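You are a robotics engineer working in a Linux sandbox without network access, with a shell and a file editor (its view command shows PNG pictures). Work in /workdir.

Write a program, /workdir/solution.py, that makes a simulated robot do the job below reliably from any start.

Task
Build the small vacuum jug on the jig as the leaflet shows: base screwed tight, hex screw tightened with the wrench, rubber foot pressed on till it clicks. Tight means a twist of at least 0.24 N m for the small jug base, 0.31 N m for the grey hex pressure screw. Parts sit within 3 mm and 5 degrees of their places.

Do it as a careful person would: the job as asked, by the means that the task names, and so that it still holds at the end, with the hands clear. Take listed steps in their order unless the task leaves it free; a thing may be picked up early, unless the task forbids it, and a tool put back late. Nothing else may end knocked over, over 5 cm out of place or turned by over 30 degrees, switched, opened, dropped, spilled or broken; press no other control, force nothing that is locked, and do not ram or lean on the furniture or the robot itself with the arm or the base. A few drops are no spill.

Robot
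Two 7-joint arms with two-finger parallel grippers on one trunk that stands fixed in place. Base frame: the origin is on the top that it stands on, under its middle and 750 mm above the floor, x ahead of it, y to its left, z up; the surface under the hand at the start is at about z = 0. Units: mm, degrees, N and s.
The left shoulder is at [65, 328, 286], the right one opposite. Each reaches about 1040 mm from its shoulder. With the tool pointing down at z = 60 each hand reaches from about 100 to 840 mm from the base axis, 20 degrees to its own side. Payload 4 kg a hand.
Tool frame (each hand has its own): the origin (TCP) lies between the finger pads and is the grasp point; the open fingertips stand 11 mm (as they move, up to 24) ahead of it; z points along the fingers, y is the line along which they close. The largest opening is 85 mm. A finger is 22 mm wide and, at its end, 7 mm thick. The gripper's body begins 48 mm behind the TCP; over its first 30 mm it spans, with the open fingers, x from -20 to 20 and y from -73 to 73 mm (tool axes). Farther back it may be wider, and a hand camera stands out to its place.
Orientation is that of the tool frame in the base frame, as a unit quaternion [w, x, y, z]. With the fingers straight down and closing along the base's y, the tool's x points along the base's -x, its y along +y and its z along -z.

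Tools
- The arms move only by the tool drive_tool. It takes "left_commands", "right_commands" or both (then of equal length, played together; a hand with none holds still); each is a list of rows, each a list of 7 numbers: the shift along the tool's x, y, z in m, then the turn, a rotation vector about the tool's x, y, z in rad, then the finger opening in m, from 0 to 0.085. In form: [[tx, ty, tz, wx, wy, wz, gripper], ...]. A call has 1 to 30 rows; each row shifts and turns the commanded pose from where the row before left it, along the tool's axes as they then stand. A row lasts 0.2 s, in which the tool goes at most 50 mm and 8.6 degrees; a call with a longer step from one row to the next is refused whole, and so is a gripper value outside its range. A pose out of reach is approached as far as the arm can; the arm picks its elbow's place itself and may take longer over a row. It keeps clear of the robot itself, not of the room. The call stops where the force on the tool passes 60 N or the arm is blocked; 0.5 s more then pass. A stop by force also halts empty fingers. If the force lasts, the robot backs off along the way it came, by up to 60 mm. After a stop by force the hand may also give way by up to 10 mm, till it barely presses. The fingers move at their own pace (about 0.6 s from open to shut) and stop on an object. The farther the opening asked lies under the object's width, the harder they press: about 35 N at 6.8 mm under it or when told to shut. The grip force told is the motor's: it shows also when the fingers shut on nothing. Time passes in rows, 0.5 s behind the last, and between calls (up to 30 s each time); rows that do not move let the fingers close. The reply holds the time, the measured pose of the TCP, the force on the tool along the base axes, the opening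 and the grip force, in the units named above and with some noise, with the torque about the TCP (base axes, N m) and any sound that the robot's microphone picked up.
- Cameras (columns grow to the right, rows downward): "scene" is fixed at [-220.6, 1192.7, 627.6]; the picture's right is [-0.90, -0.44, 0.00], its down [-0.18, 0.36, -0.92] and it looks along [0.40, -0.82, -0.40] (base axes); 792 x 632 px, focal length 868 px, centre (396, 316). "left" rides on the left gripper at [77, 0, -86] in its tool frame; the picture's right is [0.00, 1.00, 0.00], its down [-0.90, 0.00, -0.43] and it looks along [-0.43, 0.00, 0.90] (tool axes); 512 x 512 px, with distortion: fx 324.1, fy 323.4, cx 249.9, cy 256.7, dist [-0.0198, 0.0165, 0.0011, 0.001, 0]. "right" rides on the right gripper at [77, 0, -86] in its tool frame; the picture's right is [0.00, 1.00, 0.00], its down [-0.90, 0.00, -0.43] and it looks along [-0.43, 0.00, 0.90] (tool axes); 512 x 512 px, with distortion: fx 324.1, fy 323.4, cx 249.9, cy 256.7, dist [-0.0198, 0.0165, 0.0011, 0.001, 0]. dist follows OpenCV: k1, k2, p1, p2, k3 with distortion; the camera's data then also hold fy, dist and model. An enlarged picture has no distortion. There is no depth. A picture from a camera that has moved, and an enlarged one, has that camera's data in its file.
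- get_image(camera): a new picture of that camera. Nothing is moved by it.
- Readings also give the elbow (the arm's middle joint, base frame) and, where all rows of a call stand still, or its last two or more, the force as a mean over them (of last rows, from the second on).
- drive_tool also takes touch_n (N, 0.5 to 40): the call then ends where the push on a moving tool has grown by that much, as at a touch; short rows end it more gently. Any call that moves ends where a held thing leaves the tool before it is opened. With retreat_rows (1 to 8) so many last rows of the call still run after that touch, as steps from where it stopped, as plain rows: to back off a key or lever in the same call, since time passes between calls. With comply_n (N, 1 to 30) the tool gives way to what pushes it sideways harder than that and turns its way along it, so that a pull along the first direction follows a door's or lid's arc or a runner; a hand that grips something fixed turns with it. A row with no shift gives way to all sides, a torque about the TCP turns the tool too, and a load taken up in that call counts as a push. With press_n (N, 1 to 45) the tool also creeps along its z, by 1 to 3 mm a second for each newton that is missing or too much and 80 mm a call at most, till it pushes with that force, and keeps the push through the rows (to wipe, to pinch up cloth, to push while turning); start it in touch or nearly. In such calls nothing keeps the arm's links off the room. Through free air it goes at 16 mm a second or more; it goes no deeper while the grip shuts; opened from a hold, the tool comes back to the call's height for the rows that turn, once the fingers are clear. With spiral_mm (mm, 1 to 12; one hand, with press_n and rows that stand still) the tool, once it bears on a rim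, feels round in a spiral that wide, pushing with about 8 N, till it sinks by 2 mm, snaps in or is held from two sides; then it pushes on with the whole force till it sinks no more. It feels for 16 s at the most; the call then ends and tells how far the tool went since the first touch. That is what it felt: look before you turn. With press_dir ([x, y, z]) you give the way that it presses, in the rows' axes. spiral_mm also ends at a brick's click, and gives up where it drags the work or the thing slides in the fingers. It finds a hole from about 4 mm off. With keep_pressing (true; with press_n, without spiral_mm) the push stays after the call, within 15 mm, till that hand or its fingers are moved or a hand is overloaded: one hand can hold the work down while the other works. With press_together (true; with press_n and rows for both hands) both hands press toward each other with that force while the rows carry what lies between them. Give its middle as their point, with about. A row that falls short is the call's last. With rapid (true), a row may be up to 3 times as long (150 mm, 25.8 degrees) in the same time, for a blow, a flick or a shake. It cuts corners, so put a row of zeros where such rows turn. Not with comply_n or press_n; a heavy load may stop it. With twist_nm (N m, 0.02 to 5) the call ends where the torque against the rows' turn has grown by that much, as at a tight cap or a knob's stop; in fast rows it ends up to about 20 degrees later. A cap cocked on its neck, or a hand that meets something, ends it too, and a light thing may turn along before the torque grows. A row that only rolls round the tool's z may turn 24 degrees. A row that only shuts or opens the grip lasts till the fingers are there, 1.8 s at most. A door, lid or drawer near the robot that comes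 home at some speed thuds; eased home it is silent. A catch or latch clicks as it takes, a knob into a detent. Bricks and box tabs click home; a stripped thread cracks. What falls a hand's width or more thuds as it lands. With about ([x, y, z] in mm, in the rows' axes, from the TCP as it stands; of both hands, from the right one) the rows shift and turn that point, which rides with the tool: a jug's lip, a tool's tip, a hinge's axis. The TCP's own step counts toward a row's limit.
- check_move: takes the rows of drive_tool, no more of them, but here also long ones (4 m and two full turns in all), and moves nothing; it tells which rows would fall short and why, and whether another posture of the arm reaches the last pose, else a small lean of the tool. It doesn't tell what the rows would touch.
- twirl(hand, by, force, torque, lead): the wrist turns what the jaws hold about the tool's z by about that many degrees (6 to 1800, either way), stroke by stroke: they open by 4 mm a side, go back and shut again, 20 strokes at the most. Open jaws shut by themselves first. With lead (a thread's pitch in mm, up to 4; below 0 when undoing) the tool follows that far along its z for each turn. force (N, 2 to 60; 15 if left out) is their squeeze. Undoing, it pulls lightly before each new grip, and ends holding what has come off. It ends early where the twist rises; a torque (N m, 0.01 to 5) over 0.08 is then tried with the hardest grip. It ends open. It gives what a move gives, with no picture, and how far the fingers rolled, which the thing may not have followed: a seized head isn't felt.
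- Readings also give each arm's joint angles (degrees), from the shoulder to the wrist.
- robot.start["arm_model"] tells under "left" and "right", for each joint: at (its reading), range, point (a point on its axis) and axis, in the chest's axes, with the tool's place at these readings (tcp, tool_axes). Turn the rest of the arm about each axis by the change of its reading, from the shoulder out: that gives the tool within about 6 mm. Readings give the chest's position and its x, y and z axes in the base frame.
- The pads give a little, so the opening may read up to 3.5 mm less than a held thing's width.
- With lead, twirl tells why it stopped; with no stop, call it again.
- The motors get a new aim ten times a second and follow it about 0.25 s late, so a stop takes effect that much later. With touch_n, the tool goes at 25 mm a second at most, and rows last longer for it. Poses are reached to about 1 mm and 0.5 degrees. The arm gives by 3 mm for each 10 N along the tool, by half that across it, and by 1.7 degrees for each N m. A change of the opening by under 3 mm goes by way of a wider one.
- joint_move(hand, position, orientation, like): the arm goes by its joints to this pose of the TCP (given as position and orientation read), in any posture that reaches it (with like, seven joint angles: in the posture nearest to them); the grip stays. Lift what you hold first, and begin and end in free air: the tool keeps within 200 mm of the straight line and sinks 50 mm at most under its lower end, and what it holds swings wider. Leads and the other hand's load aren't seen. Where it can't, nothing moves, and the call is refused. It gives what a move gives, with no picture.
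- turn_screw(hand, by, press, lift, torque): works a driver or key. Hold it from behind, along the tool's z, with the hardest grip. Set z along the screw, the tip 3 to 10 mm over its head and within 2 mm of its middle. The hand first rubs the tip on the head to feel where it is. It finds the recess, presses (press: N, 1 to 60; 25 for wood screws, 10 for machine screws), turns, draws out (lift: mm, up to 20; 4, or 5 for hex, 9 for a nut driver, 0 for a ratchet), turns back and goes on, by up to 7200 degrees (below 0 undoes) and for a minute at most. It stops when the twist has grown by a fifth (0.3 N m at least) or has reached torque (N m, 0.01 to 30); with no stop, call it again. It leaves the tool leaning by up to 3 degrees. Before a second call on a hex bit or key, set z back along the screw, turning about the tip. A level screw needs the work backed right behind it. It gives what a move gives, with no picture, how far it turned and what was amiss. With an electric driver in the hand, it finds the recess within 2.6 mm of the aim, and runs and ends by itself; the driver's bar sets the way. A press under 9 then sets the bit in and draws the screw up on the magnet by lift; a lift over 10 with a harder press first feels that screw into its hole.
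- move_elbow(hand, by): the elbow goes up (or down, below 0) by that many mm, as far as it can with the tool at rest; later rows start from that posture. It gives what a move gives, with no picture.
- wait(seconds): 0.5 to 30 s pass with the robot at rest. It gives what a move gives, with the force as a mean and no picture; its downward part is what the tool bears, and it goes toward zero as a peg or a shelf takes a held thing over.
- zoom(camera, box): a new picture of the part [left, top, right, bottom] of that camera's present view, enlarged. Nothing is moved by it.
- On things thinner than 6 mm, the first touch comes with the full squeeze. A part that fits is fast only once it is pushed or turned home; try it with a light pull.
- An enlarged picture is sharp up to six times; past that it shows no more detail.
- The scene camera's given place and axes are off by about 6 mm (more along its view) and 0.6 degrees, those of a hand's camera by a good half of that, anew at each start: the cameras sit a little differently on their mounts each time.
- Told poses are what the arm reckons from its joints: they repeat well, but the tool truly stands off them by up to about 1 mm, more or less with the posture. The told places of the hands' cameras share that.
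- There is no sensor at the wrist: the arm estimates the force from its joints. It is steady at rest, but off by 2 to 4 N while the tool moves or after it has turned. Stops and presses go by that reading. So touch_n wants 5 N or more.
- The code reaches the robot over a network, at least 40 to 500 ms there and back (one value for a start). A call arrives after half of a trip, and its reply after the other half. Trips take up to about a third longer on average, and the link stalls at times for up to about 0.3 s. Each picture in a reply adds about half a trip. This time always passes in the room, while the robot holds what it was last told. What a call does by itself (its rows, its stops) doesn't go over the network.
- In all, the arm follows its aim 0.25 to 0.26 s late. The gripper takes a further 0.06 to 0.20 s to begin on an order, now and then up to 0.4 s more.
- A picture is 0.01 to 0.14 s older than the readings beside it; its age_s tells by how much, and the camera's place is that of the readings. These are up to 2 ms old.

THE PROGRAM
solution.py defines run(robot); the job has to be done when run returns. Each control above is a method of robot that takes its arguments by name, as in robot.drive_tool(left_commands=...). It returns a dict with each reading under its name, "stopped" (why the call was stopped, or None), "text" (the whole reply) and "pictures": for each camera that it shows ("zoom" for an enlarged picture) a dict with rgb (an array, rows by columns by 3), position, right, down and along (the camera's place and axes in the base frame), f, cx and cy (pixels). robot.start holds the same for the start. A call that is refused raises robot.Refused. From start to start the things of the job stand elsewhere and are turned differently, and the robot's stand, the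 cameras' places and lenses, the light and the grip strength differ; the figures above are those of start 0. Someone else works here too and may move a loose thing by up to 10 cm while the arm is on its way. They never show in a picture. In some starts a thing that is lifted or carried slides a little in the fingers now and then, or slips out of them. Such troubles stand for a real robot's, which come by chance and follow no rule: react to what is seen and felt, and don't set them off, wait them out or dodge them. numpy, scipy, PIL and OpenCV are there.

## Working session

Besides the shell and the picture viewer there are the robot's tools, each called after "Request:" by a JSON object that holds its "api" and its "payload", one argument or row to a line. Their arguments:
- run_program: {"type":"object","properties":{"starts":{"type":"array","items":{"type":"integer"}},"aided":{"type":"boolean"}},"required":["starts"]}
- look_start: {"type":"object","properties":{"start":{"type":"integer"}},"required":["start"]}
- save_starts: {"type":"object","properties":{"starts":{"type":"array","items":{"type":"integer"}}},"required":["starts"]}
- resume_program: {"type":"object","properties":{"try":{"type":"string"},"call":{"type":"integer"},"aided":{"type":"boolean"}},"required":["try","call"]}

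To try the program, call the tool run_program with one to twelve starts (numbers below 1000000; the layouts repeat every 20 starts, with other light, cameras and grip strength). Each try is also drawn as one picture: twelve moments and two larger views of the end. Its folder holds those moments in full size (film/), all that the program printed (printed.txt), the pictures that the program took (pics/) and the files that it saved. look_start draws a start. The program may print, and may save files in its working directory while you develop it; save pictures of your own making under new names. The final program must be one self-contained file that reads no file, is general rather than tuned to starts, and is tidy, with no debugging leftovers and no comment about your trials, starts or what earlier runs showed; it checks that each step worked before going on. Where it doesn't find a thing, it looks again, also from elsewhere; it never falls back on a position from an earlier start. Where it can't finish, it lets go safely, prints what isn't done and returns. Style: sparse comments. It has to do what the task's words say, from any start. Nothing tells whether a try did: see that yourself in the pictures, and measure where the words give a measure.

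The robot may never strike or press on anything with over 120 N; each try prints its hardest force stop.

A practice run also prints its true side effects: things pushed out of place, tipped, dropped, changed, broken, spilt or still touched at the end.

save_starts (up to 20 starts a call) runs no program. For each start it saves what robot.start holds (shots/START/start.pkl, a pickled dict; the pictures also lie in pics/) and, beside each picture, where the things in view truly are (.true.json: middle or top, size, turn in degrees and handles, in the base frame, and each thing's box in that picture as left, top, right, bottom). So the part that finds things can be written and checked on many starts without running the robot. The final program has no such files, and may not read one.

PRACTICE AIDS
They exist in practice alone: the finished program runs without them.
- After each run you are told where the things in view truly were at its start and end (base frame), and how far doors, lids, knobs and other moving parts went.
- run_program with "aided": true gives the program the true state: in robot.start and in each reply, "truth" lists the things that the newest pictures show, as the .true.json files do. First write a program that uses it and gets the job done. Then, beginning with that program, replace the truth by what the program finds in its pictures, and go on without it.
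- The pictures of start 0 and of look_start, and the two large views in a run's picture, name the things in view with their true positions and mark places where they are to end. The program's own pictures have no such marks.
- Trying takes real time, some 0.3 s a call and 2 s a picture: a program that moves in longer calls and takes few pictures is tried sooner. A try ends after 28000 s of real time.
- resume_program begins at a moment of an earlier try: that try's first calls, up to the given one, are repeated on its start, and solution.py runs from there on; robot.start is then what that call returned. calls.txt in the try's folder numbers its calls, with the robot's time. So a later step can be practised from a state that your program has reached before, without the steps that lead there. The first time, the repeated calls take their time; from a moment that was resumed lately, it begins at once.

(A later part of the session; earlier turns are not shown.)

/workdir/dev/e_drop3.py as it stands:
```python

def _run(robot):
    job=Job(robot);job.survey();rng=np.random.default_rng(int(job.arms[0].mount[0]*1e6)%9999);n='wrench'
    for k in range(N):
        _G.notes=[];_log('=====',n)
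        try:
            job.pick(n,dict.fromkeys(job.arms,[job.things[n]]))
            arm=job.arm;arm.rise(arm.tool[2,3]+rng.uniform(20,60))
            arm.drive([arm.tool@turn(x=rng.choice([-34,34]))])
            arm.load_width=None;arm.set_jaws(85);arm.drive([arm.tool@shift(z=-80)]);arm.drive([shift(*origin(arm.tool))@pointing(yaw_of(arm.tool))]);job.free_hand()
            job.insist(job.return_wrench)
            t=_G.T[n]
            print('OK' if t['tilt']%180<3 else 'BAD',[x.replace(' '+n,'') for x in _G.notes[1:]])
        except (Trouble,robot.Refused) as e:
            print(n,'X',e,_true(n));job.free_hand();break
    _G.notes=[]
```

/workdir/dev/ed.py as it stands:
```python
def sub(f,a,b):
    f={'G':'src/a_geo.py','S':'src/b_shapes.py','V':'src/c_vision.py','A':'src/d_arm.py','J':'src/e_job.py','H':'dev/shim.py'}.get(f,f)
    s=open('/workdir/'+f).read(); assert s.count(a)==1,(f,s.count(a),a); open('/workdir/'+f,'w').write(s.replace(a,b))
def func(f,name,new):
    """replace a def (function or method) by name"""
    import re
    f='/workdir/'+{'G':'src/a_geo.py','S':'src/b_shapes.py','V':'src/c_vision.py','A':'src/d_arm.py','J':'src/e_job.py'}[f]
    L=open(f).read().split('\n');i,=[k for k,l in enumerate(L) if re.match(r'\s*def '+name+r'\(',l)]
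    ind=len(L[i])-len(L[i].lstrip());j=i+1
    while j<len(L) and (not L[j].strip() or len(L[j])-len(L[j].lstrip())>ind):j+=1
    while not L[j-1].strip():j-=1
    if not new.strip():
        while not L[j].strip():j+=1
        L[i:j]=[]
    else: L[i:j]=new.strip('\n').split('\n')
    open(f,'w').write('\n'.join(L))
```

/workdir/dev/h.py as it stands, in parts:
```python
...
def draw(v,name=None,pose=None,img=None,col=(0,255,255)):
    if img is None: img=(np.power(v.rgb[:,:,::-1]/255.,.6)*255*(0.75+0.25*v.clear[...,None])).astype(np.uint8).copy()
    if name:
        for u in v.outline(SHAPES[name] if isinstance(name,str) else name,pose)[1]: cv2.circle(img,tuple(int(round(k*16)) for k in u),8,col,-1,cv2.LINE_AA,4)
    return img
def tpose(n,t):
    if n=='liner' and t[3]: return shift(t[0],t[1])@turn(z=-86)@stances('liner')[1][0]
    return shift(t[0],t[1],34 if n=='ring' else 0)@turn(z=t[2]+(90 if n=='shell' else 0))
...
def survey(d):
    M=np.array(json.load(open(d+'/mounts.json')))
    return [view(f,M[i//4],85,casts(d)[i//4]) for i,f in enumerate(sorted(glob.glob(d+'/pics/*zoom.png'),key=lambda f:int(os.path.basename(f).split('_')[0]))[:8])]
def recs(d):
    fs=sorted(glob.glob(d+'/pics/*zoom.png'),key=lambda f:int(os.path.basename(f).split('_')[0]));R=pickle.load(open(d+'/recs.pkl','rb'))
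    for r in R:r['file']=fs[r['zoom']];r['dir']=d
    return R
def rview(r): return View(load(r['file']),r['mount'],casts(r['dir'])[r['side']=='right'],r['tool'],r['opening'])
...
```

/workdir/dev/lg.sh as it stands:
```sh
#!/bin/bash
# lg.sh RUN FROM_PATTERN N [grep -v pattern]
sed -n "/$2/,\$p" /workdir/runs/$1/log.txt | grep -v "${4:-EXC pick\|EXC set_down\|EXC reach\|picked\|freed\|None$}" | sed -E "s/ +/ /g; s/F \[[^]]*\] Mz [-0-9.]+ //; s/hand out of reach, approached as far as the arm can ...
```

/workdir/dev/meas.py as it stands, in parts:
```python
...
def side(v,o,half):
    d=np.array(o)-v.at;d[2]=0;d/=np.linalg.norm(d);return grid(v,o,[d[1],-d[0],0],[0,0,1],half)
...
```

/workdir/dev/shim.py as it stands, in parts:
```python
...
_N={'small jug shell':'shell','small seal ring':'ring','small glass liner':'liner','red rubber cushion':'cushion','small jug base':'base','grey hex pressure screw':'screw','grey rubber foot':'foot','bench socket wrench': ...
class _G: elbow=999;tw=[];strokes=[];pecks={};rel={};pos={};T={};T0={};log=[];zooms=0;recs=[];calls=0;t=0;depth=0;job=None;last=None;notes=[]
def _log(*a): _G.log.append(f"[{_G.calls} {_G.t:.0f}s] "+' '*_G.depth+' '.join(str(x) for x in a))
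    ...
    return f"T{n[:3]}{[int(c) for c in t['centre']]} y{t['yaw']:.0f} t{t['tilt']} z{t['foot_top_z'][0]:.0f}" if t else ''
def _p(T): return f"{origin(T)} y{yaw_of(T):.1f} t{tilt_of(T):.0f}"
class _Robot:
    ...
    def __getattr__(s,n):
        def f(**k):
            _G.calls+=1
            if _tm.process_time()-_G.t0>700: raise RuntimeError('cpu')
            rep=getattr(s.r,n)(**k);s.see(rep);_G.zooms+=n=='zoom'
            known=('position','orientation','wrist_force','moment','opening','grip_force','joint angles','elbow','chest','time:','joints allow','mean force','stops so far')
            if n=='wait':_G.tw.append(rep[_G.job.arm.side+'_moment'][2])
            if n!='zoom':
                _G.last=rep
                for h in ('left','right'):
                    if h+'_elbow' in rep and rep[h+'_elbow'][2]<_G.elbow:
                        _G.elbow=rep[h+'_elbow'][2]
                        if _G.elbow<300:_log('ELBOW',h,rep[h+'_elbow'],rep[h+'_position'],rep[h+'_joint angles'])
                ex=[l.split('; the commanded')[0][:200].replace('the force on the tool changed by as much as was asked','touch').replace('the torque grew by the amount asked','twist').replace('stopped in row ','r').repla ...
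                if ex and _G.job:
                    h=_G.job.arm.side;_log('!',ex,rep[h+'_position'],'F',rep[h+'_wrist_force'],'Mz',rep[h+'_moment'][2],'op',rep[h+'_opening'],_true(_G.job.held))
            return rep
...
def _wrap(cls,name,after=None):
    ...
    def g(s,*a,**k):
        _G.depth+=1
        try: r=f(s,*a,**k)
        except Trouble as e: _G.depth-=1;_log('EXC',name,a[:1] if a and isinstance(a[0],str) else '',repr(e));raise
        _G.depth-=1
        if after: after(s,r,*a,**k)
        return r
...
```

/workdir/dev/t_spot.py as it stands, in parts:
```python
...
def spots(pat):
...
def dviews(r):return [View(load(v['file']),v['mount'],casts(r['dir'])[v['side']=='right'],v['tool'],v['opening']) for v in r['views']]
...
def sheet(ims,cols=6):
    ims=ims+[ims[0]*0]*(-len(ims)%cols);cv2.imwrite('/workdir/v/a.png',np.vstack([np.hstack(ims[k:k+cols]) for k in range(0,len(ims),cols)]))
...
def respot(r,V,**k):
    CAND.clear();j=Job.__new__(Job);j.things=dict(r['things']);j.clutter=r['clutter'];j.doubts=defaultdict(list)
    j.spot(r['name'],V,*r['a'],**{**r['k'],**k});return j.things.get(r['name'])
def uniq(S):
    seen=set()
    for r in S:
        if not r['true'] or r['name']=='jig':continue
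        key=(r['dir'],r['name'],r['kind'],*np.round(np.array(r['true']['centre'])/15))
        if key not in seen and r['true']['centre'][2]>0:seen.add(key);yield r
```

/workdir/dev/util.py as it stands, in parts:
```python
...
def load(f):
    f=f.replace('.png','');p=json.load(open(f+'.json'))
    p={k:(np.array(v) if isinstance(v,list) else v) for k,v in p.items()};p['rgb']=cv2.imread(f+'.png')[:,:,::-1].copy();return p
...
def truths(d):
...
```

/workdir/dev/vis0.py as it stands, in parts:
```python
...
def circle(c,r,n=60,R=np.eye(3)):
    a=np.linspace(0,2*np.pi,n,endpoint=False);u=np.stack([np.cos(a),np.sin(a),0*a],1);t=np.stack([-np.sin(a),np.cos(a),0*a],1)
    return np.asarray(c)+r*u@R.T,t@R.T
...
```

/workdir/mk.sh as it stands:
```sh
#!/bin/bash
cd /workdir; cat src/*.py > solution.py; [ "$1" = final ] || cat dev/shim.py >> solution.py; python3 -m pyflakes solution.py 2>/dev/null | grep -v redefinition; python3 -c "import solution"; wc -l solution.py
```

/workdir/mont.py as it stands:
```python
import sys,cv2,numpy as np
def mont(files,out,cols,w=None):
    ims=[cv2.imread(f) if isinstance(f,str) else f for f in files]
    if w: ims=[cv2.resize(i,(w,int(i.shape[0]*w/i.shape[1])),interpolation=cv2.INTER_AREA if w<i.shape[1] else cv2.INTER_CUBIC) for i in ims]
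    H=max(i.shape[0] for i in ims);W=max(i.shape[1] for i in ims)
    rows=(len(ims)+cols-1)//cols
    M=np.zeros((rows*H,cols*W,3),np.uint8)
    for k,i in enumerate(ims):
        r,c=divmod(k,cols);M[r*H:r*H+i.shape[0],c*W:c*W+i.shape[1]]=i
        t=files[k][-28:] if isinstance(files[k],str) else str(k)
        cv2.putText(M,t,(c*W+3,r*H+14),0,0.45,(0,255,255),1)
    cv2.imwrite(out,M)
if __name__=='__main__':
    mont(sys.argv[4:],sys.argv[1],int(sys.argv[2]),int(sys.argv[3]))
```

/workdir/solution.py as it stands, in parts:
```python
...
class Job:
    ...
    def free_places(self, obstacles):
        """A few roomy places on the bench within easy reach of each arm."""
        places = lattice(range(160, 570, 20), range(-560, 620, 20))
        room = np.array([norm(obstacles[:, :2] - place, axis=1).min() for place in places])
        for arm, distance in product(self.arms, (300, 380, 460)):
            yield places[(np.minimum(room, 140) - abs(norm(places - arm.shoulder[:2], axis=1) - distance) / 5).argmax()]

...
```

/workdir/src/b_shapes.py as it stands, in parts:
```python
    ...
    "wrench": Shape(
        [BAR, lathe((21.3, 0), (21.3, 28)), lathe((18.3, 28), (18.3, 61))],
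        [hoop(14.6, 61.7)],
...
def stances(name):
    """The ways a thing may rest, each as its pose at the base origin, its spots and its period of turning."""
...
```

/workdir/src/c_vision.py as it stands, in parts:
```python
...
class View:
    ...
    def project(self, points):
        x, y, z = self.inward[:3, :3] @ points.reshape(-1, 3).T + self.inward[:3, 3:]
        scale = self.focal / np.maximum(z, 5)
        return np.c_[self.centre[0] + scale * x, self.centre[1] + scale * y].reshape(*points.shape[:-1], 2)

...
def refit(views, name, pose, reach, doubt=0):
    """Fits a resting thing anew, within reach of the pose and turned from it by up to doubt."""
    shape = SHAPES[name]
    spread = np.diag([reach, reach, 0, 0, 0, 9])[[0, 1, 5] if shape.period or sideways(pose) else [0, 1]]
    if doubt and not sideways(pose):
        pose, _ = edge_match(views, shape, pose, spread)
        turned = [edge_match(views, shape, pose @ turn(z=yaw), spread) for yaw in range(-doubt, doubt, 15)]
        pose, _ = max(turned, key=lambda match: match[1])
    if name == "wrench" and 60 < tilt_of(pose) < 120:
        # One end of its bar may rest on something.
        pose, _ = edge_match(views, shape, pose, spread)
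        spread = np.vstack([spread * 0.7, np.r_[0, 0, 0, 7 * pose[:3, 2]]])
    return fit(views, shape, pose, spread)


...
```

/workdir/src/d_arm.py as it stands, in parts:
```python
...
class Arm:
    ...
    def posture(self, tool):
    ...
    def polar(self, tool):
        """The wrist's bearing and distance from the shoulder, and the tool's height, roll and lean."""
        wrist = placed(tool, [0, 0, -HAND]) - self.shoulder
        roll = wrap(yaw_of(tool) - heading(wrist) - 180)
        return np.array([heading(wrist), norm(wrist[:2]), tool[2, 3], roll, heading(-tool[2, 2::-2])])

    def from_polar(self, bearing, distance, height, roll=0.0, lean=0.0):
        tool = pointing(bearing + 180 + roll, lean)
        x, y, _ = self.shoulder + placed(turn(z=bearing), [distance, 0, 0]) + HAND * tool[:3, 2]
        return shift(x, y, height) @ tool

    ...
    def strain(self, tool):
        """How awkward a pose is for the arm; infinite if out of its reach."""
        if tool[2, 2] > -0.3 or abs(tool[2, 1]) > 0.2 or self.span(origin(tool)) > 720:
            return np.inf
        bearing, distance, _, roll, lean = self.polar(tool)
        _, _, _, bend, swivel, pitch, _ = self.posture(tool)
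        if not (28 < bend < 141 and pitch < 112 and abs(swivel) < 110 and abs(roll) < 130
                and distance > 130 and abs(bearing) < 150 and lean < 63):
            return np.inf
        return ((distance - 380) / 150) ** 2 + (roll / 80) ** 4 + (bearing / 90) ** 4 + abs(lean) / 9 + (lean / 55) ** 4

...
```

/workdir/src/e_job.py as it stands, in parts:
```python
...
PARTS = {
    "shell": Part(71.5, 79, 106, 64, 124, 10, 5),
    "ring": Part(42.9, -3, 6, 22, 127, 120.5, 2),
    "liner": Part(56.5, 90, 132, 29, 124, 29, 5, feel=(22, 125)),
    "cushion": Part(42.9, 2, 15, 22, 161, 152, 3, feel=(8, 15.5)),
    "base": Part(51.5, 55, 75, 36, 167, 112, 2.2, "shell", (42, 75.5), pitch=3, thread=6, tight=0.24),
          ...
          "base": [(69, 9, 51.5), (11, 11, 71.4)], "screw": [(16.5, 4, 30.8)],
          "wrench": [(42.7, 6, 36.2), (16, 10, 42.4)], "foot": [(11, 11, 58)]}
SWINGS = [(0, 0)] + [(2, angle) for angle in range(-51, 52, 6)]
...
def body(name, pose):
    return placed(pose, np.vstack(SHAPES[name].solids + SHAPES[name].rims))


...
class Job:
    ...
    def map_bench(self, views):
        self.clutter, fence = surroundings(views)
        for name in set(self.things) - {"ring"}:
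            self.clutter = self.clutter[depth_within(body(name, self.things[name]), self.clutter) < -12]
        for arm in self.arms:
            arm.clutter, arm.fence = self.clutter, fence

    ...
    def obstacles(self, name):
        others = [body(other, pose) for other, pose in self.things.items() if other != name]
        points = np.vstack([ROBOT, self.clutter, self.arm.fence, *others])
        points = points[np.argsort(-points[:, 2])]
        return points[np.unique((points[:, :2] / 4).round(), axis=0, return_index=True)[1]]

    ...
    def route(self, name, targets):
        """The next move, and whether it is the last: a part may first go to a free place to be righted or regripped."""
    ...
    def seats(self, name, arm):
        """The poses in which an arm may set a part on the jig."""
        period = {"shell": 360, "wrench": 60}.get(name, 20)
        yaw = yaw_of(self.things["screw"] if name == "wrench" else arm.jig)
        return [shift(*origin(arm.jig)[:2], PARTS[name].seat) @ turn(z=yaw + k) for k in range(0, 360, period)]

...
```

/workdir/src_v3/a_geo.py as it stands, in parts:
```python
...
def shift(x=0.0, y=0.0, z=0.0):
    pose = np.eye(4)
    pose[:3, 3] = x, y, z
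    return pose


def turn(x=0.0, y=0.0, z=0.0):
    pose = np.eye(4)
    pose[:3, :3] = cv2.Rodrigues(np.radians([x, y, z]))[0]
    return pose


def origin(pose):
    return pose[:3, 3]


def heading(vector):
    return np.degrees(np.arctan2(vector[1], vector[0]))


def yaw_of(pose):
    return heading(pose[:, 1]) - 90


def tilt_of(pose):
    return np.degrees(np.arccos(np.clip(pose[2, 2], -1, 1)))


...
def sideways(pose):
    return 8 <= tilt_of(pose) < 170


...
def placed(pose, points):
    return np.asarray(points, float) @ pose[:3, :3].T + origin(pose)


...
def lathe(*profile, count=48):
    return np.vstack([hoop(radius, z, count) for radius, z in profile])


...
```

Request:
{"api": "run_program", "payload": {
  "starts": [3,7,10,18],
  "aided": true
}}

```text
start 3: the program ran to its end; ended at 1192 s after 537 calls; force stops 0; side effects: none; picture: runs/030_start3/film.png
truly, at the start (base frame, mm): small jug shell middle [253.0, 355.0, 53.0], turned -90.0 degrees; small seal ring middle [385.0, 286.0, 37.0], turned -90.0 degrees; small glass liner middle [211.0, 210.0, 66.0], turned 41.0 degrees; red rubber cushion middle [272.0, 121.0, 7.0], turned -142.0 degrees; small jug base middle [162.0, -69.0, 38.0], turned 111.0 degrees; grey hex pressure screw middle [235.0, -334.0, 11.0], turned -90.0 degrees; grey rubber foot middle [137.0, -214.0, 11.0], turned -34.0 degrees; leaflet middle [553.0, -28.0, 133.0], turned -91.0 degrees; bench socket wrench middle [369.0, -277.0, 36.0], turned -108.0 degrees
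truly, at the end (base frame, mm): small jug shell middle [253.0, 355.0, 53.0], turned -90.0 degrees; small seal ring middle [385.0, 286.0, 37.0], turned -90.0 degrees; small glass liner middle [211.0, 210.0, 66.0], turned 41.0 degrees; red rubber cushion middle [272.0, 121.0, 7.0], turned -142.0 degrees; small jug base middle [162.0, -69.0, 38.0], turned 111.0 degrees; grey hex pressure screw middle [235.0, -334.0, 11.0], turned -90.0 degrees; grey rubber foot middle [137.0, -214.0, 11.0], turned -34.0 degrees; bench socket wrench middle [370.0, -275.0, 36.0], turned -108.0 degrees; leaflet middle [564.0, -23.0, 133.0], turned -88.0 degrees
Trying again: the wrench could not be picked up.
OK ['slide [-2 -4 83  0]', 'slide [   0 -102   13    0]', 'search', 'via 95>0', 'search', 'via 95>95', 'via 95>95', 'via 95>95', 'via 95>150', 'search', 'via 95>95', 'search', 'via 95>0', 'moved 54', 'moved 6', 'search', 'via 95>95', 'search', 'via 95>0']
Trying again: the wrench could not be picked up.
OK ['slide [ 0  0 80  0]', 'slide [  -2 -101   35    0]', 'search', 'via 95>0', 'search', 'via 95>95', 'moved 4', 'search', 'via 95>0', 'moved 4', 'moved 4', 'search', 'via 95>95', 'search', 'via 95>0', 'search', 'via 95>95', 'search', 'via 95>0', 'search', 'via 95>95', 'search', 'via 95>0', 'via 95>0']
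elbow 376 cpu 219 []

start 7: the program ran to its end; ended at 926 s after 383 calls; force stops 0; side effects: none; picture: runs/030_start7/film.png
truly, at the start (base frame, mm): small jug shell middle [343.0, 201.0, 53.0], turned 121.0 degrees; small seal ring middle [385.0, 386.0, 37.0], turned -90.0 degrees; small glass liner middle [444.0, 71.0, 66.0], turned 47.0 degrees; red rubber cushion middle [196.0, 150.0, 7.0], turned -81.0 degrees; small jug base middle [234.0, -144.0, 38.0], turned -139.0 degrees; grey hex pressure screw middle [243.0, -4.0, 11.0], turned -93.0 degrees; grey rubber foot middle [242.0, -286.0, 11.0], turned -64.0 degrees; leaflet middle [615.0, 47.0, 133.0], turned -90.0 degrees; bench socket wrench middle [408.0, -245.0, 36.0], turned -79.0 degrees
truly, at the end (base frame, mm): small jug shell middle [343.0, 201.0, 53.0], turned 121.0 degrees; small seal ring middle [385.0, 386.0, 37.0], turned -90.0 degrees; small glass liner middle [444.0, 71.0, 66.0], turned 47.0 degrees; red rubber cushion middle [196.0, 150.0, 7.0], turned -81.0 degrees; small jug base middle [234.0, -144.0, 38.0], turned -139.0 degrees; grey hex pressure screw middle [243.0, -4.0, 11.0], turned -93.0 degrees; grey rubber foot middle [230.0, -283.0, 11.0], turned -68.0 degrees; leaflet middle [622.0, 47.0, 133.0], turned -89.0 degrees; bench socket wrench middle [572.0, -188.0, 20.0], turned 126.0 degrees
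Trying again: a part slipped out of the fingers.
OK ['slide [ 49 -32 111 150]', 'slide [ 1 -1 80  0]', 'slide [   0 -111  -52    0]', 'search', 'via 150>95', 'search', 'via 95>0', 'slide [-30 -88 161   0]', 'search']
e "solution.py", line 1378, in g
    try: r=f(s,*a,**k)
           ~^^^^^^^^^^
  File "solution.py", line 607, in drive
    reply = self.robot.drive_tool(**{f"{self.side}_commands": rows[first:first + 30]}, **options)
  File "solution.py", line 1359, in f
    if _tm.process_time()-_G.t0>260: raise RuntimeError('cpu')
                                     ^^^^^^^^^^^^^^^^^^^^^^^^^
RuntimeError: cpu

elbow 464 cpu 266 ['slide wrench [ 25 122 126  95]', 'slide wrench [-2  0 82  0]', 'slide wrench [ -1  86 -75   0]', 'search wrench', 'via wrench 95>95', 'search wrench', 'via wrench 95>95', 'search wrench', 'via wrench 95>95', 'search wrench', 'via wrench 95>95', 'search wrench', 'via wrench 95>95', 'search wrench', 'via wrench 95>95', 'search wrench', 'via wrench 95>95', 'search wrench', 'via wrench 95>95']

start 10: the program ran to its end; ended at 733 s after 249 calls; force stops 0; side effects: none; picture: runs/030_start10/film.png
truly, at the start (base frame, mm): small jug shell middle [446.0, 32.0, 53.0], turned -120.0 degrees; small seal ring middle [385.0, 286.0, 37.0], turned -90.0 degrees; small glass liner middle [498.0, 289.0, 66.0], turned 91.0 degrees; red rubber cushion middle [221.0, 108.0, 7.0], turned -96.0 degrees; small jug base middle [448.0, -120.0, 38.0], turned 149.0 degrees; grey hex pressure screw middle [275.0, -446.0, 11.0], turned 68.0 degrees; grey rubber foot middle [186.0, -337.0, 11.0], turned -72.0 degrees; bench socket wrench middle [357.0, -343.0, 36.0], turned -87.0 degrees; leaflet middle [619.0, -60.0, 133.0],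 turned -90.0 degrees
truly, at the end (base frame, mm): small jug shell middle [446.0, 32.0, 53.0], turned -120.0 degrees; small seal ring middle [385.0, 286.0, 37.0], turned -90.0 degrees; small glass liner middle [498.0, 289.0, 66.0], turned 91.0 degrees; red rubber cushion middle [221.0, 108.0, 7.0], turned -96.0 degrees; small jug base middle [448.0, -120.0, 38.0], turned 149.0 degrees; grey hex pressure screw middle [275.0, -446.0, 11.0], turned 68.0 degrees; grey rubber foot middle [186.0, -337.0, 11.0], turned -72.0 degrees; bench socket wrench middle [272.0, -349.0, 21.0], turned -86.0 degrees; leaflet middle [619.0, -60.0, 133.0], turned -90.0 degrees
Trying again: the wrench is out of reach.
Trying again: the wrench is out of reach.
Trying again: the wrench is out of reach.
Trying again: the wrench is out of reach.
wrench X the wrench is out of reach Twre[272, -349, 21] y-86 t95 z-15
elbow 545 cpu 256 []

start 18: the program ran to its end; ended at 538 s after 208 calls; force stops 0; side effects: none; picture: runs/030_start18/film.png
truly, at the start (base frame, mm): small jug shell middle [321.0, 221.0, 53.0], turned -140.0 degrees; small glass liner middle [187.0, 286.0, 66.0], turned -157.0 degrees; small jug base middle [118.0, 4.0, 38.0], turned 171.0 degrees; grey hex pressure screw middle [19.0, -84.0, 11.0], turned -160.0 degrees; grey rubber foot middle [321.0, -328.0, 11.0], turned -28.0 degrees; box of cushions middle [555.0, 610.0, 30.0], turned -85.0 degrees; leaflet middle [519.0, 140.0, 133.0], turned -90.0 degrees; bench socket wrench middle [354.0, -123.0, 36.0], turned -72.0 degrees
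truly, at the end (base frame, mm): small jug shell middle [321.0, 221.0, 53.0], turned -140.0 degrees; small glass liner middle [187.0, 286.0, 66.0], turned -157.0 degrees; small jug base middle [118.0, 4.0, 38.0], turned 171.0 degrees; grey hex pressure screw middle [19.0, -84.0, 11.0], turned -160.0 degrees; grey rubber foot middle [321.0, -328.0, 11.0], turned -28.0 degrees; bench socket wrench middle [354.0, -124.0, 36.0], turned 108.0 degrees; box of rubber feet middle [545.0, -320.0, 35.0], turned -94.0 degrees; leaflet middle [519.0, 140.0, 133.0], turned -90.0 degrees
OK ['slide [ 0 -1 79  0]', 'slide [   2 -105  -49    0]', 'search', 'via 95>95', 'search', 'via 95>0']
OK ['slide [ 0  0 80  0]', 'slide [   0 -135  -93    0]', 'search', 'via 95>0']
elbow 407 cpu 60 []
```

```bash
cd /workdir; X='EXC pick\|EXC set_down\|EXC reach\|picked\|freed\|wrench 340\|EXC take\|wrench None'; dev/lg.sh 030_start3 'spot wrench 35' 42 "$X" | cut -c1-150; echo; dev/lg.sh 030_start10 'spot wrench 35' 4 'wrench 340' | cut -c1-150
```

```text
[77 163s] spot wrench 35 [ 341 -290 23] y-157 t95 ['19t95', '19t95', '19t95', '5t150'] Twre[377, -301, 21] y-107 t95 z-13 # 10
[77 163s] plan wrench 16 right pick [ -3 501 33 -13 35] place [-70 365 50 94 -60] [ 440 -560 0] y-240 t0
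[83 180s] EXC close_on Blocked('the fingers did not close on the part')
[96 201s] spot wrench 35 [ 341 -290 23] y-155 t95 ['19t95', '19t95', '19t95', '4t150'] Twre[377, -302, 21] y-107 t95 z-15 # 12
[96 201s] plan wrench 36 right pick [ -3 501 33 -13 35] place [-70 367 50 94 -60] [ 440 -560 0] y-240 t0
[96 201s] plan wrench 1 right pick [ 4 322 36 -21 0] place [-20 381 36 -38 0] [ 367 -443 23] y-150 t95
[99 215s] plan wrench 36 right pick [ -3 504 33 -13 35] place [ 7 383 50 -97 -60] [ 440 -560 0] y0 t0
[99 215s] plan wrench 1 right pick [ 4 324 36 -21 0] place [-24 361 36 -35 0] [ 367 -443 23] y-150 t95
[103 225s] plan wrench 36 right pick [ -3 500 33 -13 35] place [-70 363 50 94 -60] [ 440 -560 0] y-240 t0
[103 225s] plan wrench 1 right pick [ 4 321 36 -21 0] place [-20 384 36 -39 0] [ 367 -443 23] y-150 t95
[107 236s] plan wrench 35 right pick [ -3 504 33 -13 35] place [ 7 304 50 -81 -60] [ 440 -560 0] y30 t0
[107 236s] plan wrench 14 left pick [-68 653 35 52 -16] place [ 52 373 38 49 39] [360 407 63] y0 t150
[116 279s] EXC close_on Blocked('the fingers did not close on the part')
[132 308s] spot wrench 35 [ 341 -291 23] y-157 t95 ['20t95', '19t95', '19t95', '4t150'] Twre[377, -303, 21] y-107 t95 z-15 # 14
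[132 308s] plan wrench 36 right pick [ -3 502 33 -13 35] place [-70 365 50 94 -60] [ 440 -560 0] y-240 t0
[132 308s] plan wrench 1 right pick [ 4 322 36 -21 0] place [-20 382 36 -39 0] [ 367 -443 23] y-150 t95
[139 329s] took wrench op 36 [ -4 28 -7 130 -1 21 -17] Twre[377, -302, 46] y-107 t95 z12
[145 346s] ! ['r4: touch'] [391, -479, 35] op 36 Twre[387, -475, 21] y-150 t95 z-12
[146 347s] ! ['r4: touch'] [391, -479, 35] op 36 Twre[387, -475, 21] y-150 t95 z-11
[149 351s] set [ 367 -443 23] y-150 t95 ['Twre[388, -475, 21] y-150 t95 z-15']
[163 372s] spot wrench 35 [ 368 -442 23] y-94 t95 ['17t95', '17t95', '17t95', '2t150'] Twre[388, -475, 21] y-150 t95 z-15 # 16
[163 372s] plan wrench 15 right pick [-36 524 33 -24 35] place [-69 284 50 76 -60] [ 440 -560 0] y90 t0
[169 390s] took wrench op 36 [-26 52 17 89 -24 77 -7] Twre[386, -475, 45] y-150 t95 z20
[175 411s] ! ['r5: touch'] [423, -562, 51] op 36 Twre[438, -560, 36] y-81 t0 z0
[176 412s] ! ['r4: touch'] [423, -562, 51] op 36 Twre[439, -560, 36] y-81 t0 z0
[179 415s] ! ['right (row 1: joint 6, 7 at its end ; short by 8 mm and 0 degrees)'] [420, -563, 48] op 48 
[180 417s] MOVED wrench [ 52 5 -13] Twre[490, -556, 23] y-85 t94 z-10 tool [ 420 -563 48]
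[180 417s] set [ 440 -560 0] y90 t0 ['Twre[490, -556, 23] y-85 t94 z-10']
[180 417s] plan wrench 6 right pick [-31 444 54 -58 0] place [ 9 312 54 -117 0] [ 368 -276 0] y72 t0
[181 419s] MOVED wrench [ 5 -3 -2] Twre[495, -559, 21] y-82 t95 z-5 tool [ 420 -563 114]
[188 438s] sight wrench False 0.03 [ 444 -564 0] y85 t0 d [ 4 -4 0 -4] Twre[495, -559, 21] y-82 t95 z-5 z# 48
[202 463s] spot wrench 35 [ 457 -563 23] y-74 t95 ['19t95', '19t95', '19t95', '4t95'] Twre[495, -559, 21] y-82 t95 z-5 # 18
[202 463s] plan wrench 1 right pick [-27 494 36 35 0] place [-30 423 36 -29 0] [ 407 -503 23] y-150 t95
[208 482s] took wrench op 36 [-31 41 -7 96 9 42 28] Twre[494, -559, 45] y-81 t95 z21
[213 498s] ! ['r4: touch'] [430, -541, 36] op 36 Twre[427, -537, 20] y-150 t95 z-8
[214 500s] ! ['r5: touch'] [429, -541, 36] op 36 Twre[427, -537, 20] y-150 t95 z-8
[216 502s] set [ 407 -503 23] y-150 t95 ['Twre[425, -538, 21] y-150 t95 z-15']
[229 526s] spot wrench 35 [ 406 -505 23] y-201 t95 ['20t95', '19t95', '19t95', '3t150'] Twre[425, -538, 21] y-150 t95 z-15 # 20
[229 526s] plan wrench 16 right pick [-39 594 33 -20 35] place [-70 363 50 94 -60] [ 440 -560 0] y-240 t0
[235 544s] took wrench op 36 [-36 57 9 74 -20 84 -8] Twre[424, -538, 45] y-149 t95 z20
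[241 565s] ! ['r5: touch'] [425, -566, 51] op 36 Twre[439, -560, 36] y-70 t0 z0
[242 566s] ! ['r3: touch'] [425, -566, 51] op 36 Twre[440, -560, 36] y-70 t0 z0

[76 188s] spot wrench 35 [ 309 -345 23] y-267 t95 ['9t95', '9t95', '9t95', '5t95'] Twre[271, -348, 21] y-88 t95 z-7 # 10
[76 188s] plan wrench None
[76 188s] plan wrench 4 right pick [ -2 297 35 5 16] place [-10 362 35 -49 16] [ 392 -356 23] y30 t95
[82 211s] EXC close_on Blocked('the fingers did not close on the part')
```

```bash
cd /workdir && cat > /tmp/t4.py <<'E'
exec(open('/workdir/dev/t_spot.py').read())
ims=[]
for d in sorted(glob.glob('/workdir/runs/0[23][890]_start*/recs.pkl')):
  for r in recs(os.path.dirname(d)):
    if r['name']=='wrench' and r['kind']=='sight' and r['true']['tilt']==95 and r['after'][1]>.22 and abs(tilt_of(r['after'][0])-95)<3:
        p=r['after'][0];print(r['dir'][-12:],placed(inv(p),r['true']['centre']),r['true']['size'])
        if len(ims)<2:
            v=rview(r);im=draw(v,'wrench',p)
            for u in v.project(placed(p,lathe((21.3,28),count=90))):cv2.circle(im,tuple(int(k*16) for k in u),12,(0,0,255),-1,cv2.LINE_AA,4)
            ims.append(im)
sheet(ims,2)
print(pickle.load(open(glob.glob('/workdir/shots/*/start.pkl')[0],'rb'))['arm_model']['right']['joints'][5:] if 0 else '')
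a=pickle.load(open(glob.glob('/workdir/shots/*/start.pkl')[0],'rb'))['arm_model']['right'];print(str(a)[:900])
E
python3 /tmp/t4.py
```

```text
/028_start38 [-0.12  0.57 37.05] [200.0, 43.0, 72.0]
/028_start38 [ 0.42  0.46 35.71] [200.0, 43.0, 72.0]
/028_start38 [-0.09  0.42 35.3 ] [200.0, 43.0, 72.0]
/029_start13 [-1.38  0.43 35.48] [200.0, 43.0, 72.0]
/029_start13 [-1.    0.48 35.99] [200.0, 43.0, 72.0]
s/029_start3 [ 0.44  0.29 33.86] [200.0, 43.0, 72.0]
s/029_start3 [ 0.66  0.34 34.41] [200.0, 43.0, 72.0]

{'at': [37.52, 10.65, -1.07, 76.97, 0.2, 92.41, 141.47], 'range': [[-175.0, 175.0], [-126.0, 126.0], [-175.0, 175.0], [2.0, 145.0], [-175.0, 175.0], [-117.0, 117.0], [-175.0, 175.0]], 'point': [[60.0, -330.0, -128.3], [63.3, -334.3, 0.0], [98.0, -315.6, 206.8], [124.9, -287.0, 413.6], [283.7, -152.1, 422.3], [366.4, -86.0, 426.7], [366.2, -85.9, 259.2]], 'axis': [[0.0, 0.0, 1.0], [-0.609, 0.7931, 0.0], [-0.1466, -0.1126, -0.9828], [-0.6235, 0.7818, 0.0035], [-0.7812, -0.6229, -0.0416], [-0.6234, 0.7819, 0.0], [0.0004, 0.0003, 1.0]], 'slides': [False, False, False, False, False, False, False], 'tcp': [366.1, -86.0, 117.2], 'tool_axes': [[-1.0, -0.0007, 0.0004], [-0.0007, 1.0, -0.0002], [-0.0004, -0.0003, -1.0]]}
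```

View /workdir/v/a.png

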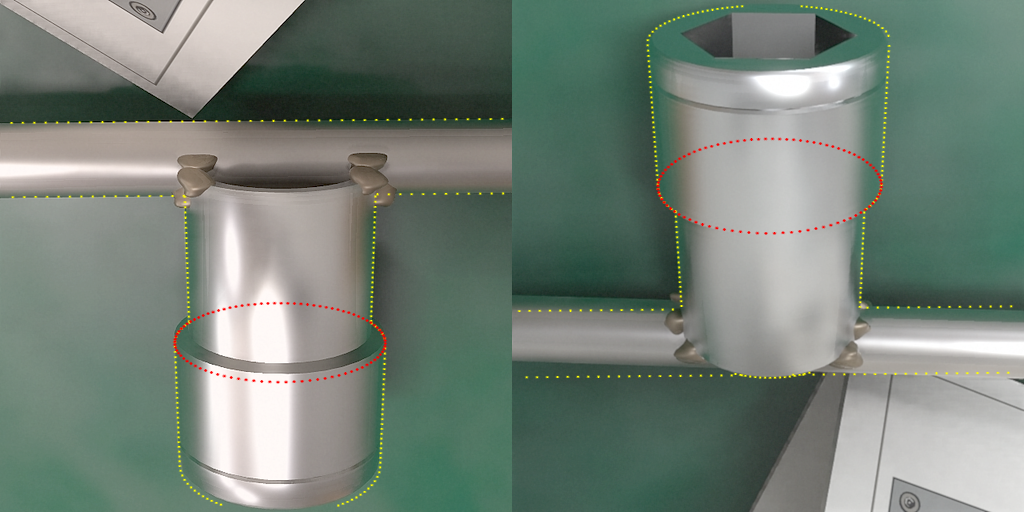

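```bash
cd /workdir && python3 - <<'E'
import sys;sys.path.insert(0,'dev')
from ed import *
sub('S','lathe((21.3, 0), (21.3, 28)), lathe((18.3, 28), (18.3, 61))','lathe((20.3, 0), (21.3, 1), (21.3, 30)), lathe((18.3, 30), (18.3, 61))')
sub('J','(42.7, 6, 36.2)','(45, 6, 36.2)')
sub('V','if name == "wrench" and 60 < tilt_of(pose) < 120:','if name == "wrench" and 60 < tilt_of(pose) < 120 and len(views) > 1:')
sub('V','# One end of its bar may rest on something.','# It rolls till one end of its bar rests on something.')
sub('H',"_log('EXC',name,a[:1] if a and isinstance(a[0],str) else '',repr(e))","_log('EXC',name,a[:1] if a and isinstance(a[0],str) else '',repr(e),_G.ops[-2:] if name=='close_on' else '')")
sub('H',"class _G: elbow=999;","class _G: ops=[];elbow=999;")
sub('H',"                _G.last=rep\n","                _G.last=rep;_G.ops.append(rep.get(_G.job.arm.side+'_opening'))\n")
sub('H','y{yaw_of(T):.1f} t','y{heading(T[:,2]) if sideways(T) else yaw_of(T):.1f} t')
E
cat > /tmp/t5.py <<'E'
exec(open('/workdir/dev/t_spot.py').read())
class R: start=pickle.load(open(glob.glob('/workdir/shots/*/start.pkl')[0],'rb'));Refused=KeyError
a=Arm(R,'right')
for p in ([-69,284,50,76,-60],[-70,363,50,94,-60],[23,370,46,-113,-79],[0,379,46,120,-79],[7,383,50,-97,-60],[-72,266,29,102,-52]): print(p,np.round(a.posture(a.from_polar(*p))))
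S=[r for r in spots('0[23][0789]*') if r['kind']=='close' and r['true'] and r['name']=='wrench' and 80<r['true']['tilt']<110 and norm((np.array(r['true']['centre'])-r['a'][0])[:2])<45]
o=[]
for r in uniq(S):
    p=respot(r,dviews(r))
    o.append(r['id']+' None' if p is None else f"{CAND[0][0]*100:.0f}:{placed(inv(p),r['true']['centre'])[2]-36:.1f}/{np.degrees(np.arcsin(p[2,0])):.0f}")
print(*o)
E
python3 /tmp/t5.py; dev/lg.sh 030_start10 'EXC close_on' 9 'wrench 340' | cut -c1-150;  dev/lg.sh 030_start7 'SLIDE wrench .* -75' 16 'wrench 340\|None\|EXC take' | cut -c1-150
```

```text
[-69, 284, 50, 76, -60] [ -69.   58.    0.  135. -111.   64. -166.]
[-70, 363, 50, 94, -60] [-70.  56.   0. 121. -85.  60. 177.]
[23, 370, 46, -113, -79] [ 23.  72.   0. 114.  68.  77. 175.]
[0, 379, 46, 120, -79] [   0.   72.    0.  112.  -61.   77. -177.]
[7, 383, 50, -97, -60] [   7.   57.    0.  118.   80.   61. -173.]
[-72, 266, 29, 102, -52] [ -72.   56.    0.  139.  -90.   50. -161.]
10:0.9/-2 10:-0.3/7 15:0.0/-1 18:1.0/3 16:0.7/6 15:-0.2/7 15:-0.5/-5 8:0.8/7 9:-0.7/-6 21:-0.6/-5 22:0.5/-1 11:0.1/0 16:-1.4/4 12:0.0/-0 12:0.8/-0 9:2.8/-0 17:-0.7/-2 18:-0.6/1 12:1.1/3 19:1.5/6 18:2.2/-7 19:1.7/-1 20:1.7/6 18:1.3/7 17:1.9/6 16:2.0/-0 17:-1.3/0 11:0.4/-1 13:1.0/-1
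[82 211s] EXC close_on Blocked('the fingers did not close on the part')
[82 211s] EXC take ('wrench',) Blocked('the fingers did not close on the part')
[95 237s] spot wrench 35 [ 309 -347 23] y-232 t95 ['8t95', '8t95', '6t95', '5t95'] Twre[271, -349, 21] y-89 t95 z-15 # 12
[95 237s] plan wrench None
[95 237s] plan wrench 24 right pick [ -3 297 35 4 16] place [ -8 377 35 -51 16] [ 392 -356 23] y30 t95
[101 260s] EXC close_on Blocked('the fingers did not close on the part')
[101 260s] EXC take ('wrench',) Blocked('the fingers did not close on the part')
[114 287s] spot wrench 35 [ 309 -347 23] y-231 t95 ['9t95', '9t95', '9t95', '6t95'] Twre[271, -348, 21] y-90 t95 z-15 # 14
[114 287s] plan wrench None
```

```bash
cd /workdir && python3 - <<'E'
import sys;sys.path.insert(0,'dev')
from ed import *
sub('J','(45, 6, 36.2)','(46, 5, 36.2)')
sub('J','< 0.51]','< 0.56]')
sub('A','_, _, _, bend, swivel, pitch, _ = self.posture(tool)','_, _, _, bend, swivel, pitch, twirl = self.posture(tool)')
sub('A','''abs(swivel) < 110 and abs(roll) < 130
                and distance''','''abs(swivel) < 110 and abs(twirl) < 150
                and abs(roll) < 130 and distance''')
E
cat dev/mock.py | cut -c1-240
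```

```text
# kinematic smoke test: python3 dev/mock.py RUN_DIR [fault probability]
exec(open('/workdir/dev/h.py').read())
import random
d=sys.argv[1];P=float(sys.argv[2]) if len(sys.argv)>2 else 0;random.seed(int(sys.argv[3]) if len(sys.argv)>3 else 0)
FALL=eval(sys.argv[4]) if len(sys.argv)>4 else {}
T=truths(d);S=pickle.load(open('/workdir/shots/0/start.pkl','rb'));VS=survey(d);print('cal',calibrate(VS[:4],tpose('jig',T['jig']))[0]);VS=survey(d)
class R:
    class Refused(Exception):pass
    start=S;n=0
    def __init__(s):
        s.T={};s.op={'left':85,'right':85};s.tw=0
        for h in s.op:s.T[h]=shift(*S[h+'_position'])@pointing(0)@turn(z=0);s.T[h][:3,:3]=Rotation.from_quat(np.roll(S[h+'_orientation'],-1)).as_matrix()
    def rep(s,stop=None,text=''):
        s.n+=1;r={'stopped':stop,'text':text}
        for h in s.op:r.update({h+'_position':origin(s.T[h]).tolist(),h+'_orientation':np.roll(Rotation.from_matrix(s.T[h][:3,:3]).as_quat(),1),h+'_opening':s.op[h],h+'_moment':[0,0,s.tw],h+'_joint angles':[0]*7,h+'_wrist_force':[0,0,0],h+'
        return r
    def wait(s,seconds):return s.rep()
    def joint_move(s,hand,position,orientation,like):
        s.T[hand]=shift(*position);s.T[hand][:3,:3]=Rotation.from_quat(np.roll(orientation,-1)).as_matrix();return s.rep()
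    def drive_tool(s,touch_n=None,twist_nm=None,press_n=None,**k):
        (key,rows),=k.items();h=key.split('_')[0];assert 0<len(rows)<=30
        import inspect;st=[f.function for f in inspect.stack(0)[1:4]]
        for r in rows:
            assert norm(r[:3])<=.05 and (norm(r[3:6])<=np.radians(8.6) or norm(r[:5])<1e-6 and abs(r[5])<np.radians(24)) and 0<=r[6]<=.085,r
            s.T[h]=s.T[h]@shift(*np.array(r[:3])*1000)@turn(*np.degrees(r[3:6]))
            if 'close_on' in st:s.op[h]=r[6]*1000+(10 if random.random()>P else 0)
            elif not (job.arm.side==h and job.arm.load_width):s.op[h]=r[6]*1000;s.tw=0
            if job.held and random.random()<P/100:s.op[h]-=10;print('  inject loss',job.held);return s.rep('left')
            if touch_n and 'lower' in st and (s.T[h]@job.grip)[2,3]<PARTS[job.held].seat:return s.rep('touch')
            if touch_n and 'feel_height' in st and r is rows[-7]:return s.rep('touch')
        if twist_nm and random.random()<.5:s.tw=.7;return s.rep('twist')
        return s.rep(text='heard: snap' if press_n else '')
Arm.look=lambda s,*a:VS[0]
def candidates(v,n,p,st):return [] if st is not stances(n)[0] else [(.5,tpose(n,T[n]) if n not in FALL else shift(*T[n][:2])@turn(z=random.uniform(0,360))@stances(n)[FALL[n]][0])] if random.random()>P else []
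def calibrate(v,j):return np.zeros(6),j
def refit(v,n,p,*a):return p,(.1 if n=='ring' and p[2,3]>50 or random.random()<P else .3)
def fit_held(v,s,p,*sp):return (job.arm.tool@job.grip),.3
def colour_cast(v,j):return np.zeros(3)
_cl=surroundings(VS)
def surroundings(v):return _cl
def fit_askew(v,n,s):return s,0
_rt=Job.route
def route(s,n,t):
    t0=time.time();m,l=_rt(s,n,t)
    if not l or not m.arm:print('  route',n,f'{tilt_of(s.things[n]):.0f}>',m.arm and f'{tilt_of(m.target):.0f} {m.cost:.0f} {m.arm.side} {m.arm.polar(s.things[n]@inv(m.grip)).round()} {m.arm.polar(m.target@inv(m.grip)).round()}',f'{time.tim
    return m,l
Job.route=route
r=R();job=Job(r);t=time.time();job.build();print(r.n,'calls',round(time.time()-t),'s')
```

```bash
cd /workdir && cat > dev/t_route.py <<'E'
# t_route.py GLOB name stance count
exec(open('/workdir/dev/h.py').read())
class R: start=pickle.load(open('/workdir/shots/0/start.pkl','rb'));Refused=KeyError
n=sys.argv[2];rng=np.random.default_rng(1)
for d in sorted(glob.glob('/workdir/runs/'+sys.argv[1])):
    T=truths(d);j=Job(R);j.things={k:tpose(k,T[k]) for k in ['jig',*PARTS] if k in T}
    for a in j.arms:a.jig=j.things['jig']
    j.map_bench(survey(d));home=j.things[n]
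    for k in list(PARTS)[:list(PARTS).index(n)]:
        j.things[k]=shift(*origin(a.jig)[:2],PARTS[k].seat)@turn(z=yaw_of(a.jig));j.skyline=max(j.skyline,PARTS[k].seat+PARTS[k].height)
    for c in range(int(sys.argv[4])):
        ob=j.obstacles(n);ob=ob[abs(ob[:,2])>5]
        for _ in range(200):
            p=shift(*(origin(home)[:2]+rng.uniform(-110,110,2)))@turn(z=rng.uniform(0,360))@stances(n)[int(sys.argv[3])][0]@turn(z=rng.uniform(-6,6)*(n=='wrench'))
            if norm(body(n,p)[::9,None,:2]-ob[:,:2],axis=2).min()>8:break
        j.things[n]=p;o=[];t=time.time()
        for _ in range(4):
            m,l=j.route(n,{a:j.seats(n,a) for a in j.arms})
            if not m.arm:o.append('NONE');break
            if l:o.append(f'ok{m.cost:.0f}');break
            o.append(f"{m.arm.side[0]}>{tilt_of(m.target):.0f} c{m.cost:.0f} ({m.arm.polar(j.things[n]@inv(m.grip))[4]:.0f},{m.arm.polar(m.target@inv(m.grip))[4]:.0f}) @{m.target[0,3]:.0f},{m.target[1,3]:.0f};");j.things[n]=m.target
        print(d[-2:],origin(p)[:2].astype(int),*o,f'{time.time()-t:.0f}s',flush=True)
E
(timeout 500 python3 dev/t_route.py '028_start[345]*' wrench 1 3 > /tmp/r1.txt 2>&1 &); timeout 500 python3 dev/t_route.py '028_start[67]*' wrench 1 2; sleep 10; cat /tmp/r1.txt
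```

```text
60 [376 -66] r>95 c2 (0,-0) @416,-68; l>0 c18 (-38,57) @200,-40; ok2 18s
60 [ 457 -146] r>95 c1 (0,-0) @425,-100; l>0 c15 (-38,57) @200,-40; ok2 15s
61 [ 384 -271] r>95 c5 (0,-0) @245,120; r>0 c19 (-38,57) @180,120; ok2 10s
61 [ 301 -357] l>0 c16 (-38,57) @180,120; ok2 3s
63 [ 488 -331] r>95 c4 (0,-0) @245,120; r>0 c19 (-38,57) @180,120; ok2 12s
63 [ 330 -287] r>95 c8 (16,16) @245,120; r>0 c19 (-38,57) @180,120; ok2 14s
65 [ 419 -160] l>0 c21 (-38,57) @180,120; ok2 4s
65 [ 473 -267] l>0 c19 (-38,57) @180,120; ok2 4s
69 [342  12] l>0 c26 (35,-60) @180,-120; ok2 4s
69 [ 302 -110] r>95 c1 (0,0) @248,-156; l>0 c14 (-38,57) @180,-120; ok2 15s
70 [ 388 -218] r>95 c4 (0,0) @115,120; r>0 c22 (-38,57) @180,120; ok2 11s
70 [ 346 -400] r>95 c5 (0,-0) @245,120; r>0 c19 (-38,57) @180,120; ok2 10s
31 [ 360 -257] l>0 c18 (-38,57) @180,120; ok2 3s
31 [ 326 -265] r>95 c5 (0,0) @115,120; r>0 c22 (-38,57) @180,120; ok2 12s
31 [ 407 -345] r>95 c5 (0,0) @115,120; r>0 c22 (-38,57) @180,120; ok2 10s
38 [ 337 -120] r>95 c1 (0,0) @224,-92; l>0 c18 (-38,57) @220,-60; ok3 16s
38 [ 254 -206] r>95 c1 (0,0) @224,-92; l>0 c18 (-38,57) @220,-60; ok3 17s
38 [ 473 -177] l>0 c16 (-38,57) @220,-60; ok3 5s
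40 [437   2] r>95 c1 (0,-0) @392,-4; l>0 c23 (-38,57) @200,-40; ok2 18s
40 [ 409 -117] r>95 c0 (0,-0) @425,-100; l>0 c15 (-38,57) @200,-40; ok2 17s
40 [396  22] r>95 c1 (0,-0) @392,-4; l>0 c23 (-38,57) @200,-40; ok2 17s
57 [314  12] l>0 c21 (35,-60) @460,-100; ok5 5s
57 [395 -51] l>0 c20 (35,-60) @460,-100; ok5 5s
```

```bash
cd /workdir && python3 - <<'E'
import sys;sys.path.insert(0,'dev')
from ed import *
sub('J','(300, 380, 460)','(320, 420, 540)')
E
sed -i 's/for x in _G.notes\[1:\]/for x in _G.notes[_G.notes.index("search wrench")+1:]/' dev/e_drop3.py
./mk.sh; cat dev/e_drop3.py >> solution.py; echo "N=2" >> solution.py; sed -i 's/_G.t0>700/_G.t0>200/' solution.py
```

```text
1440 solution.py
```

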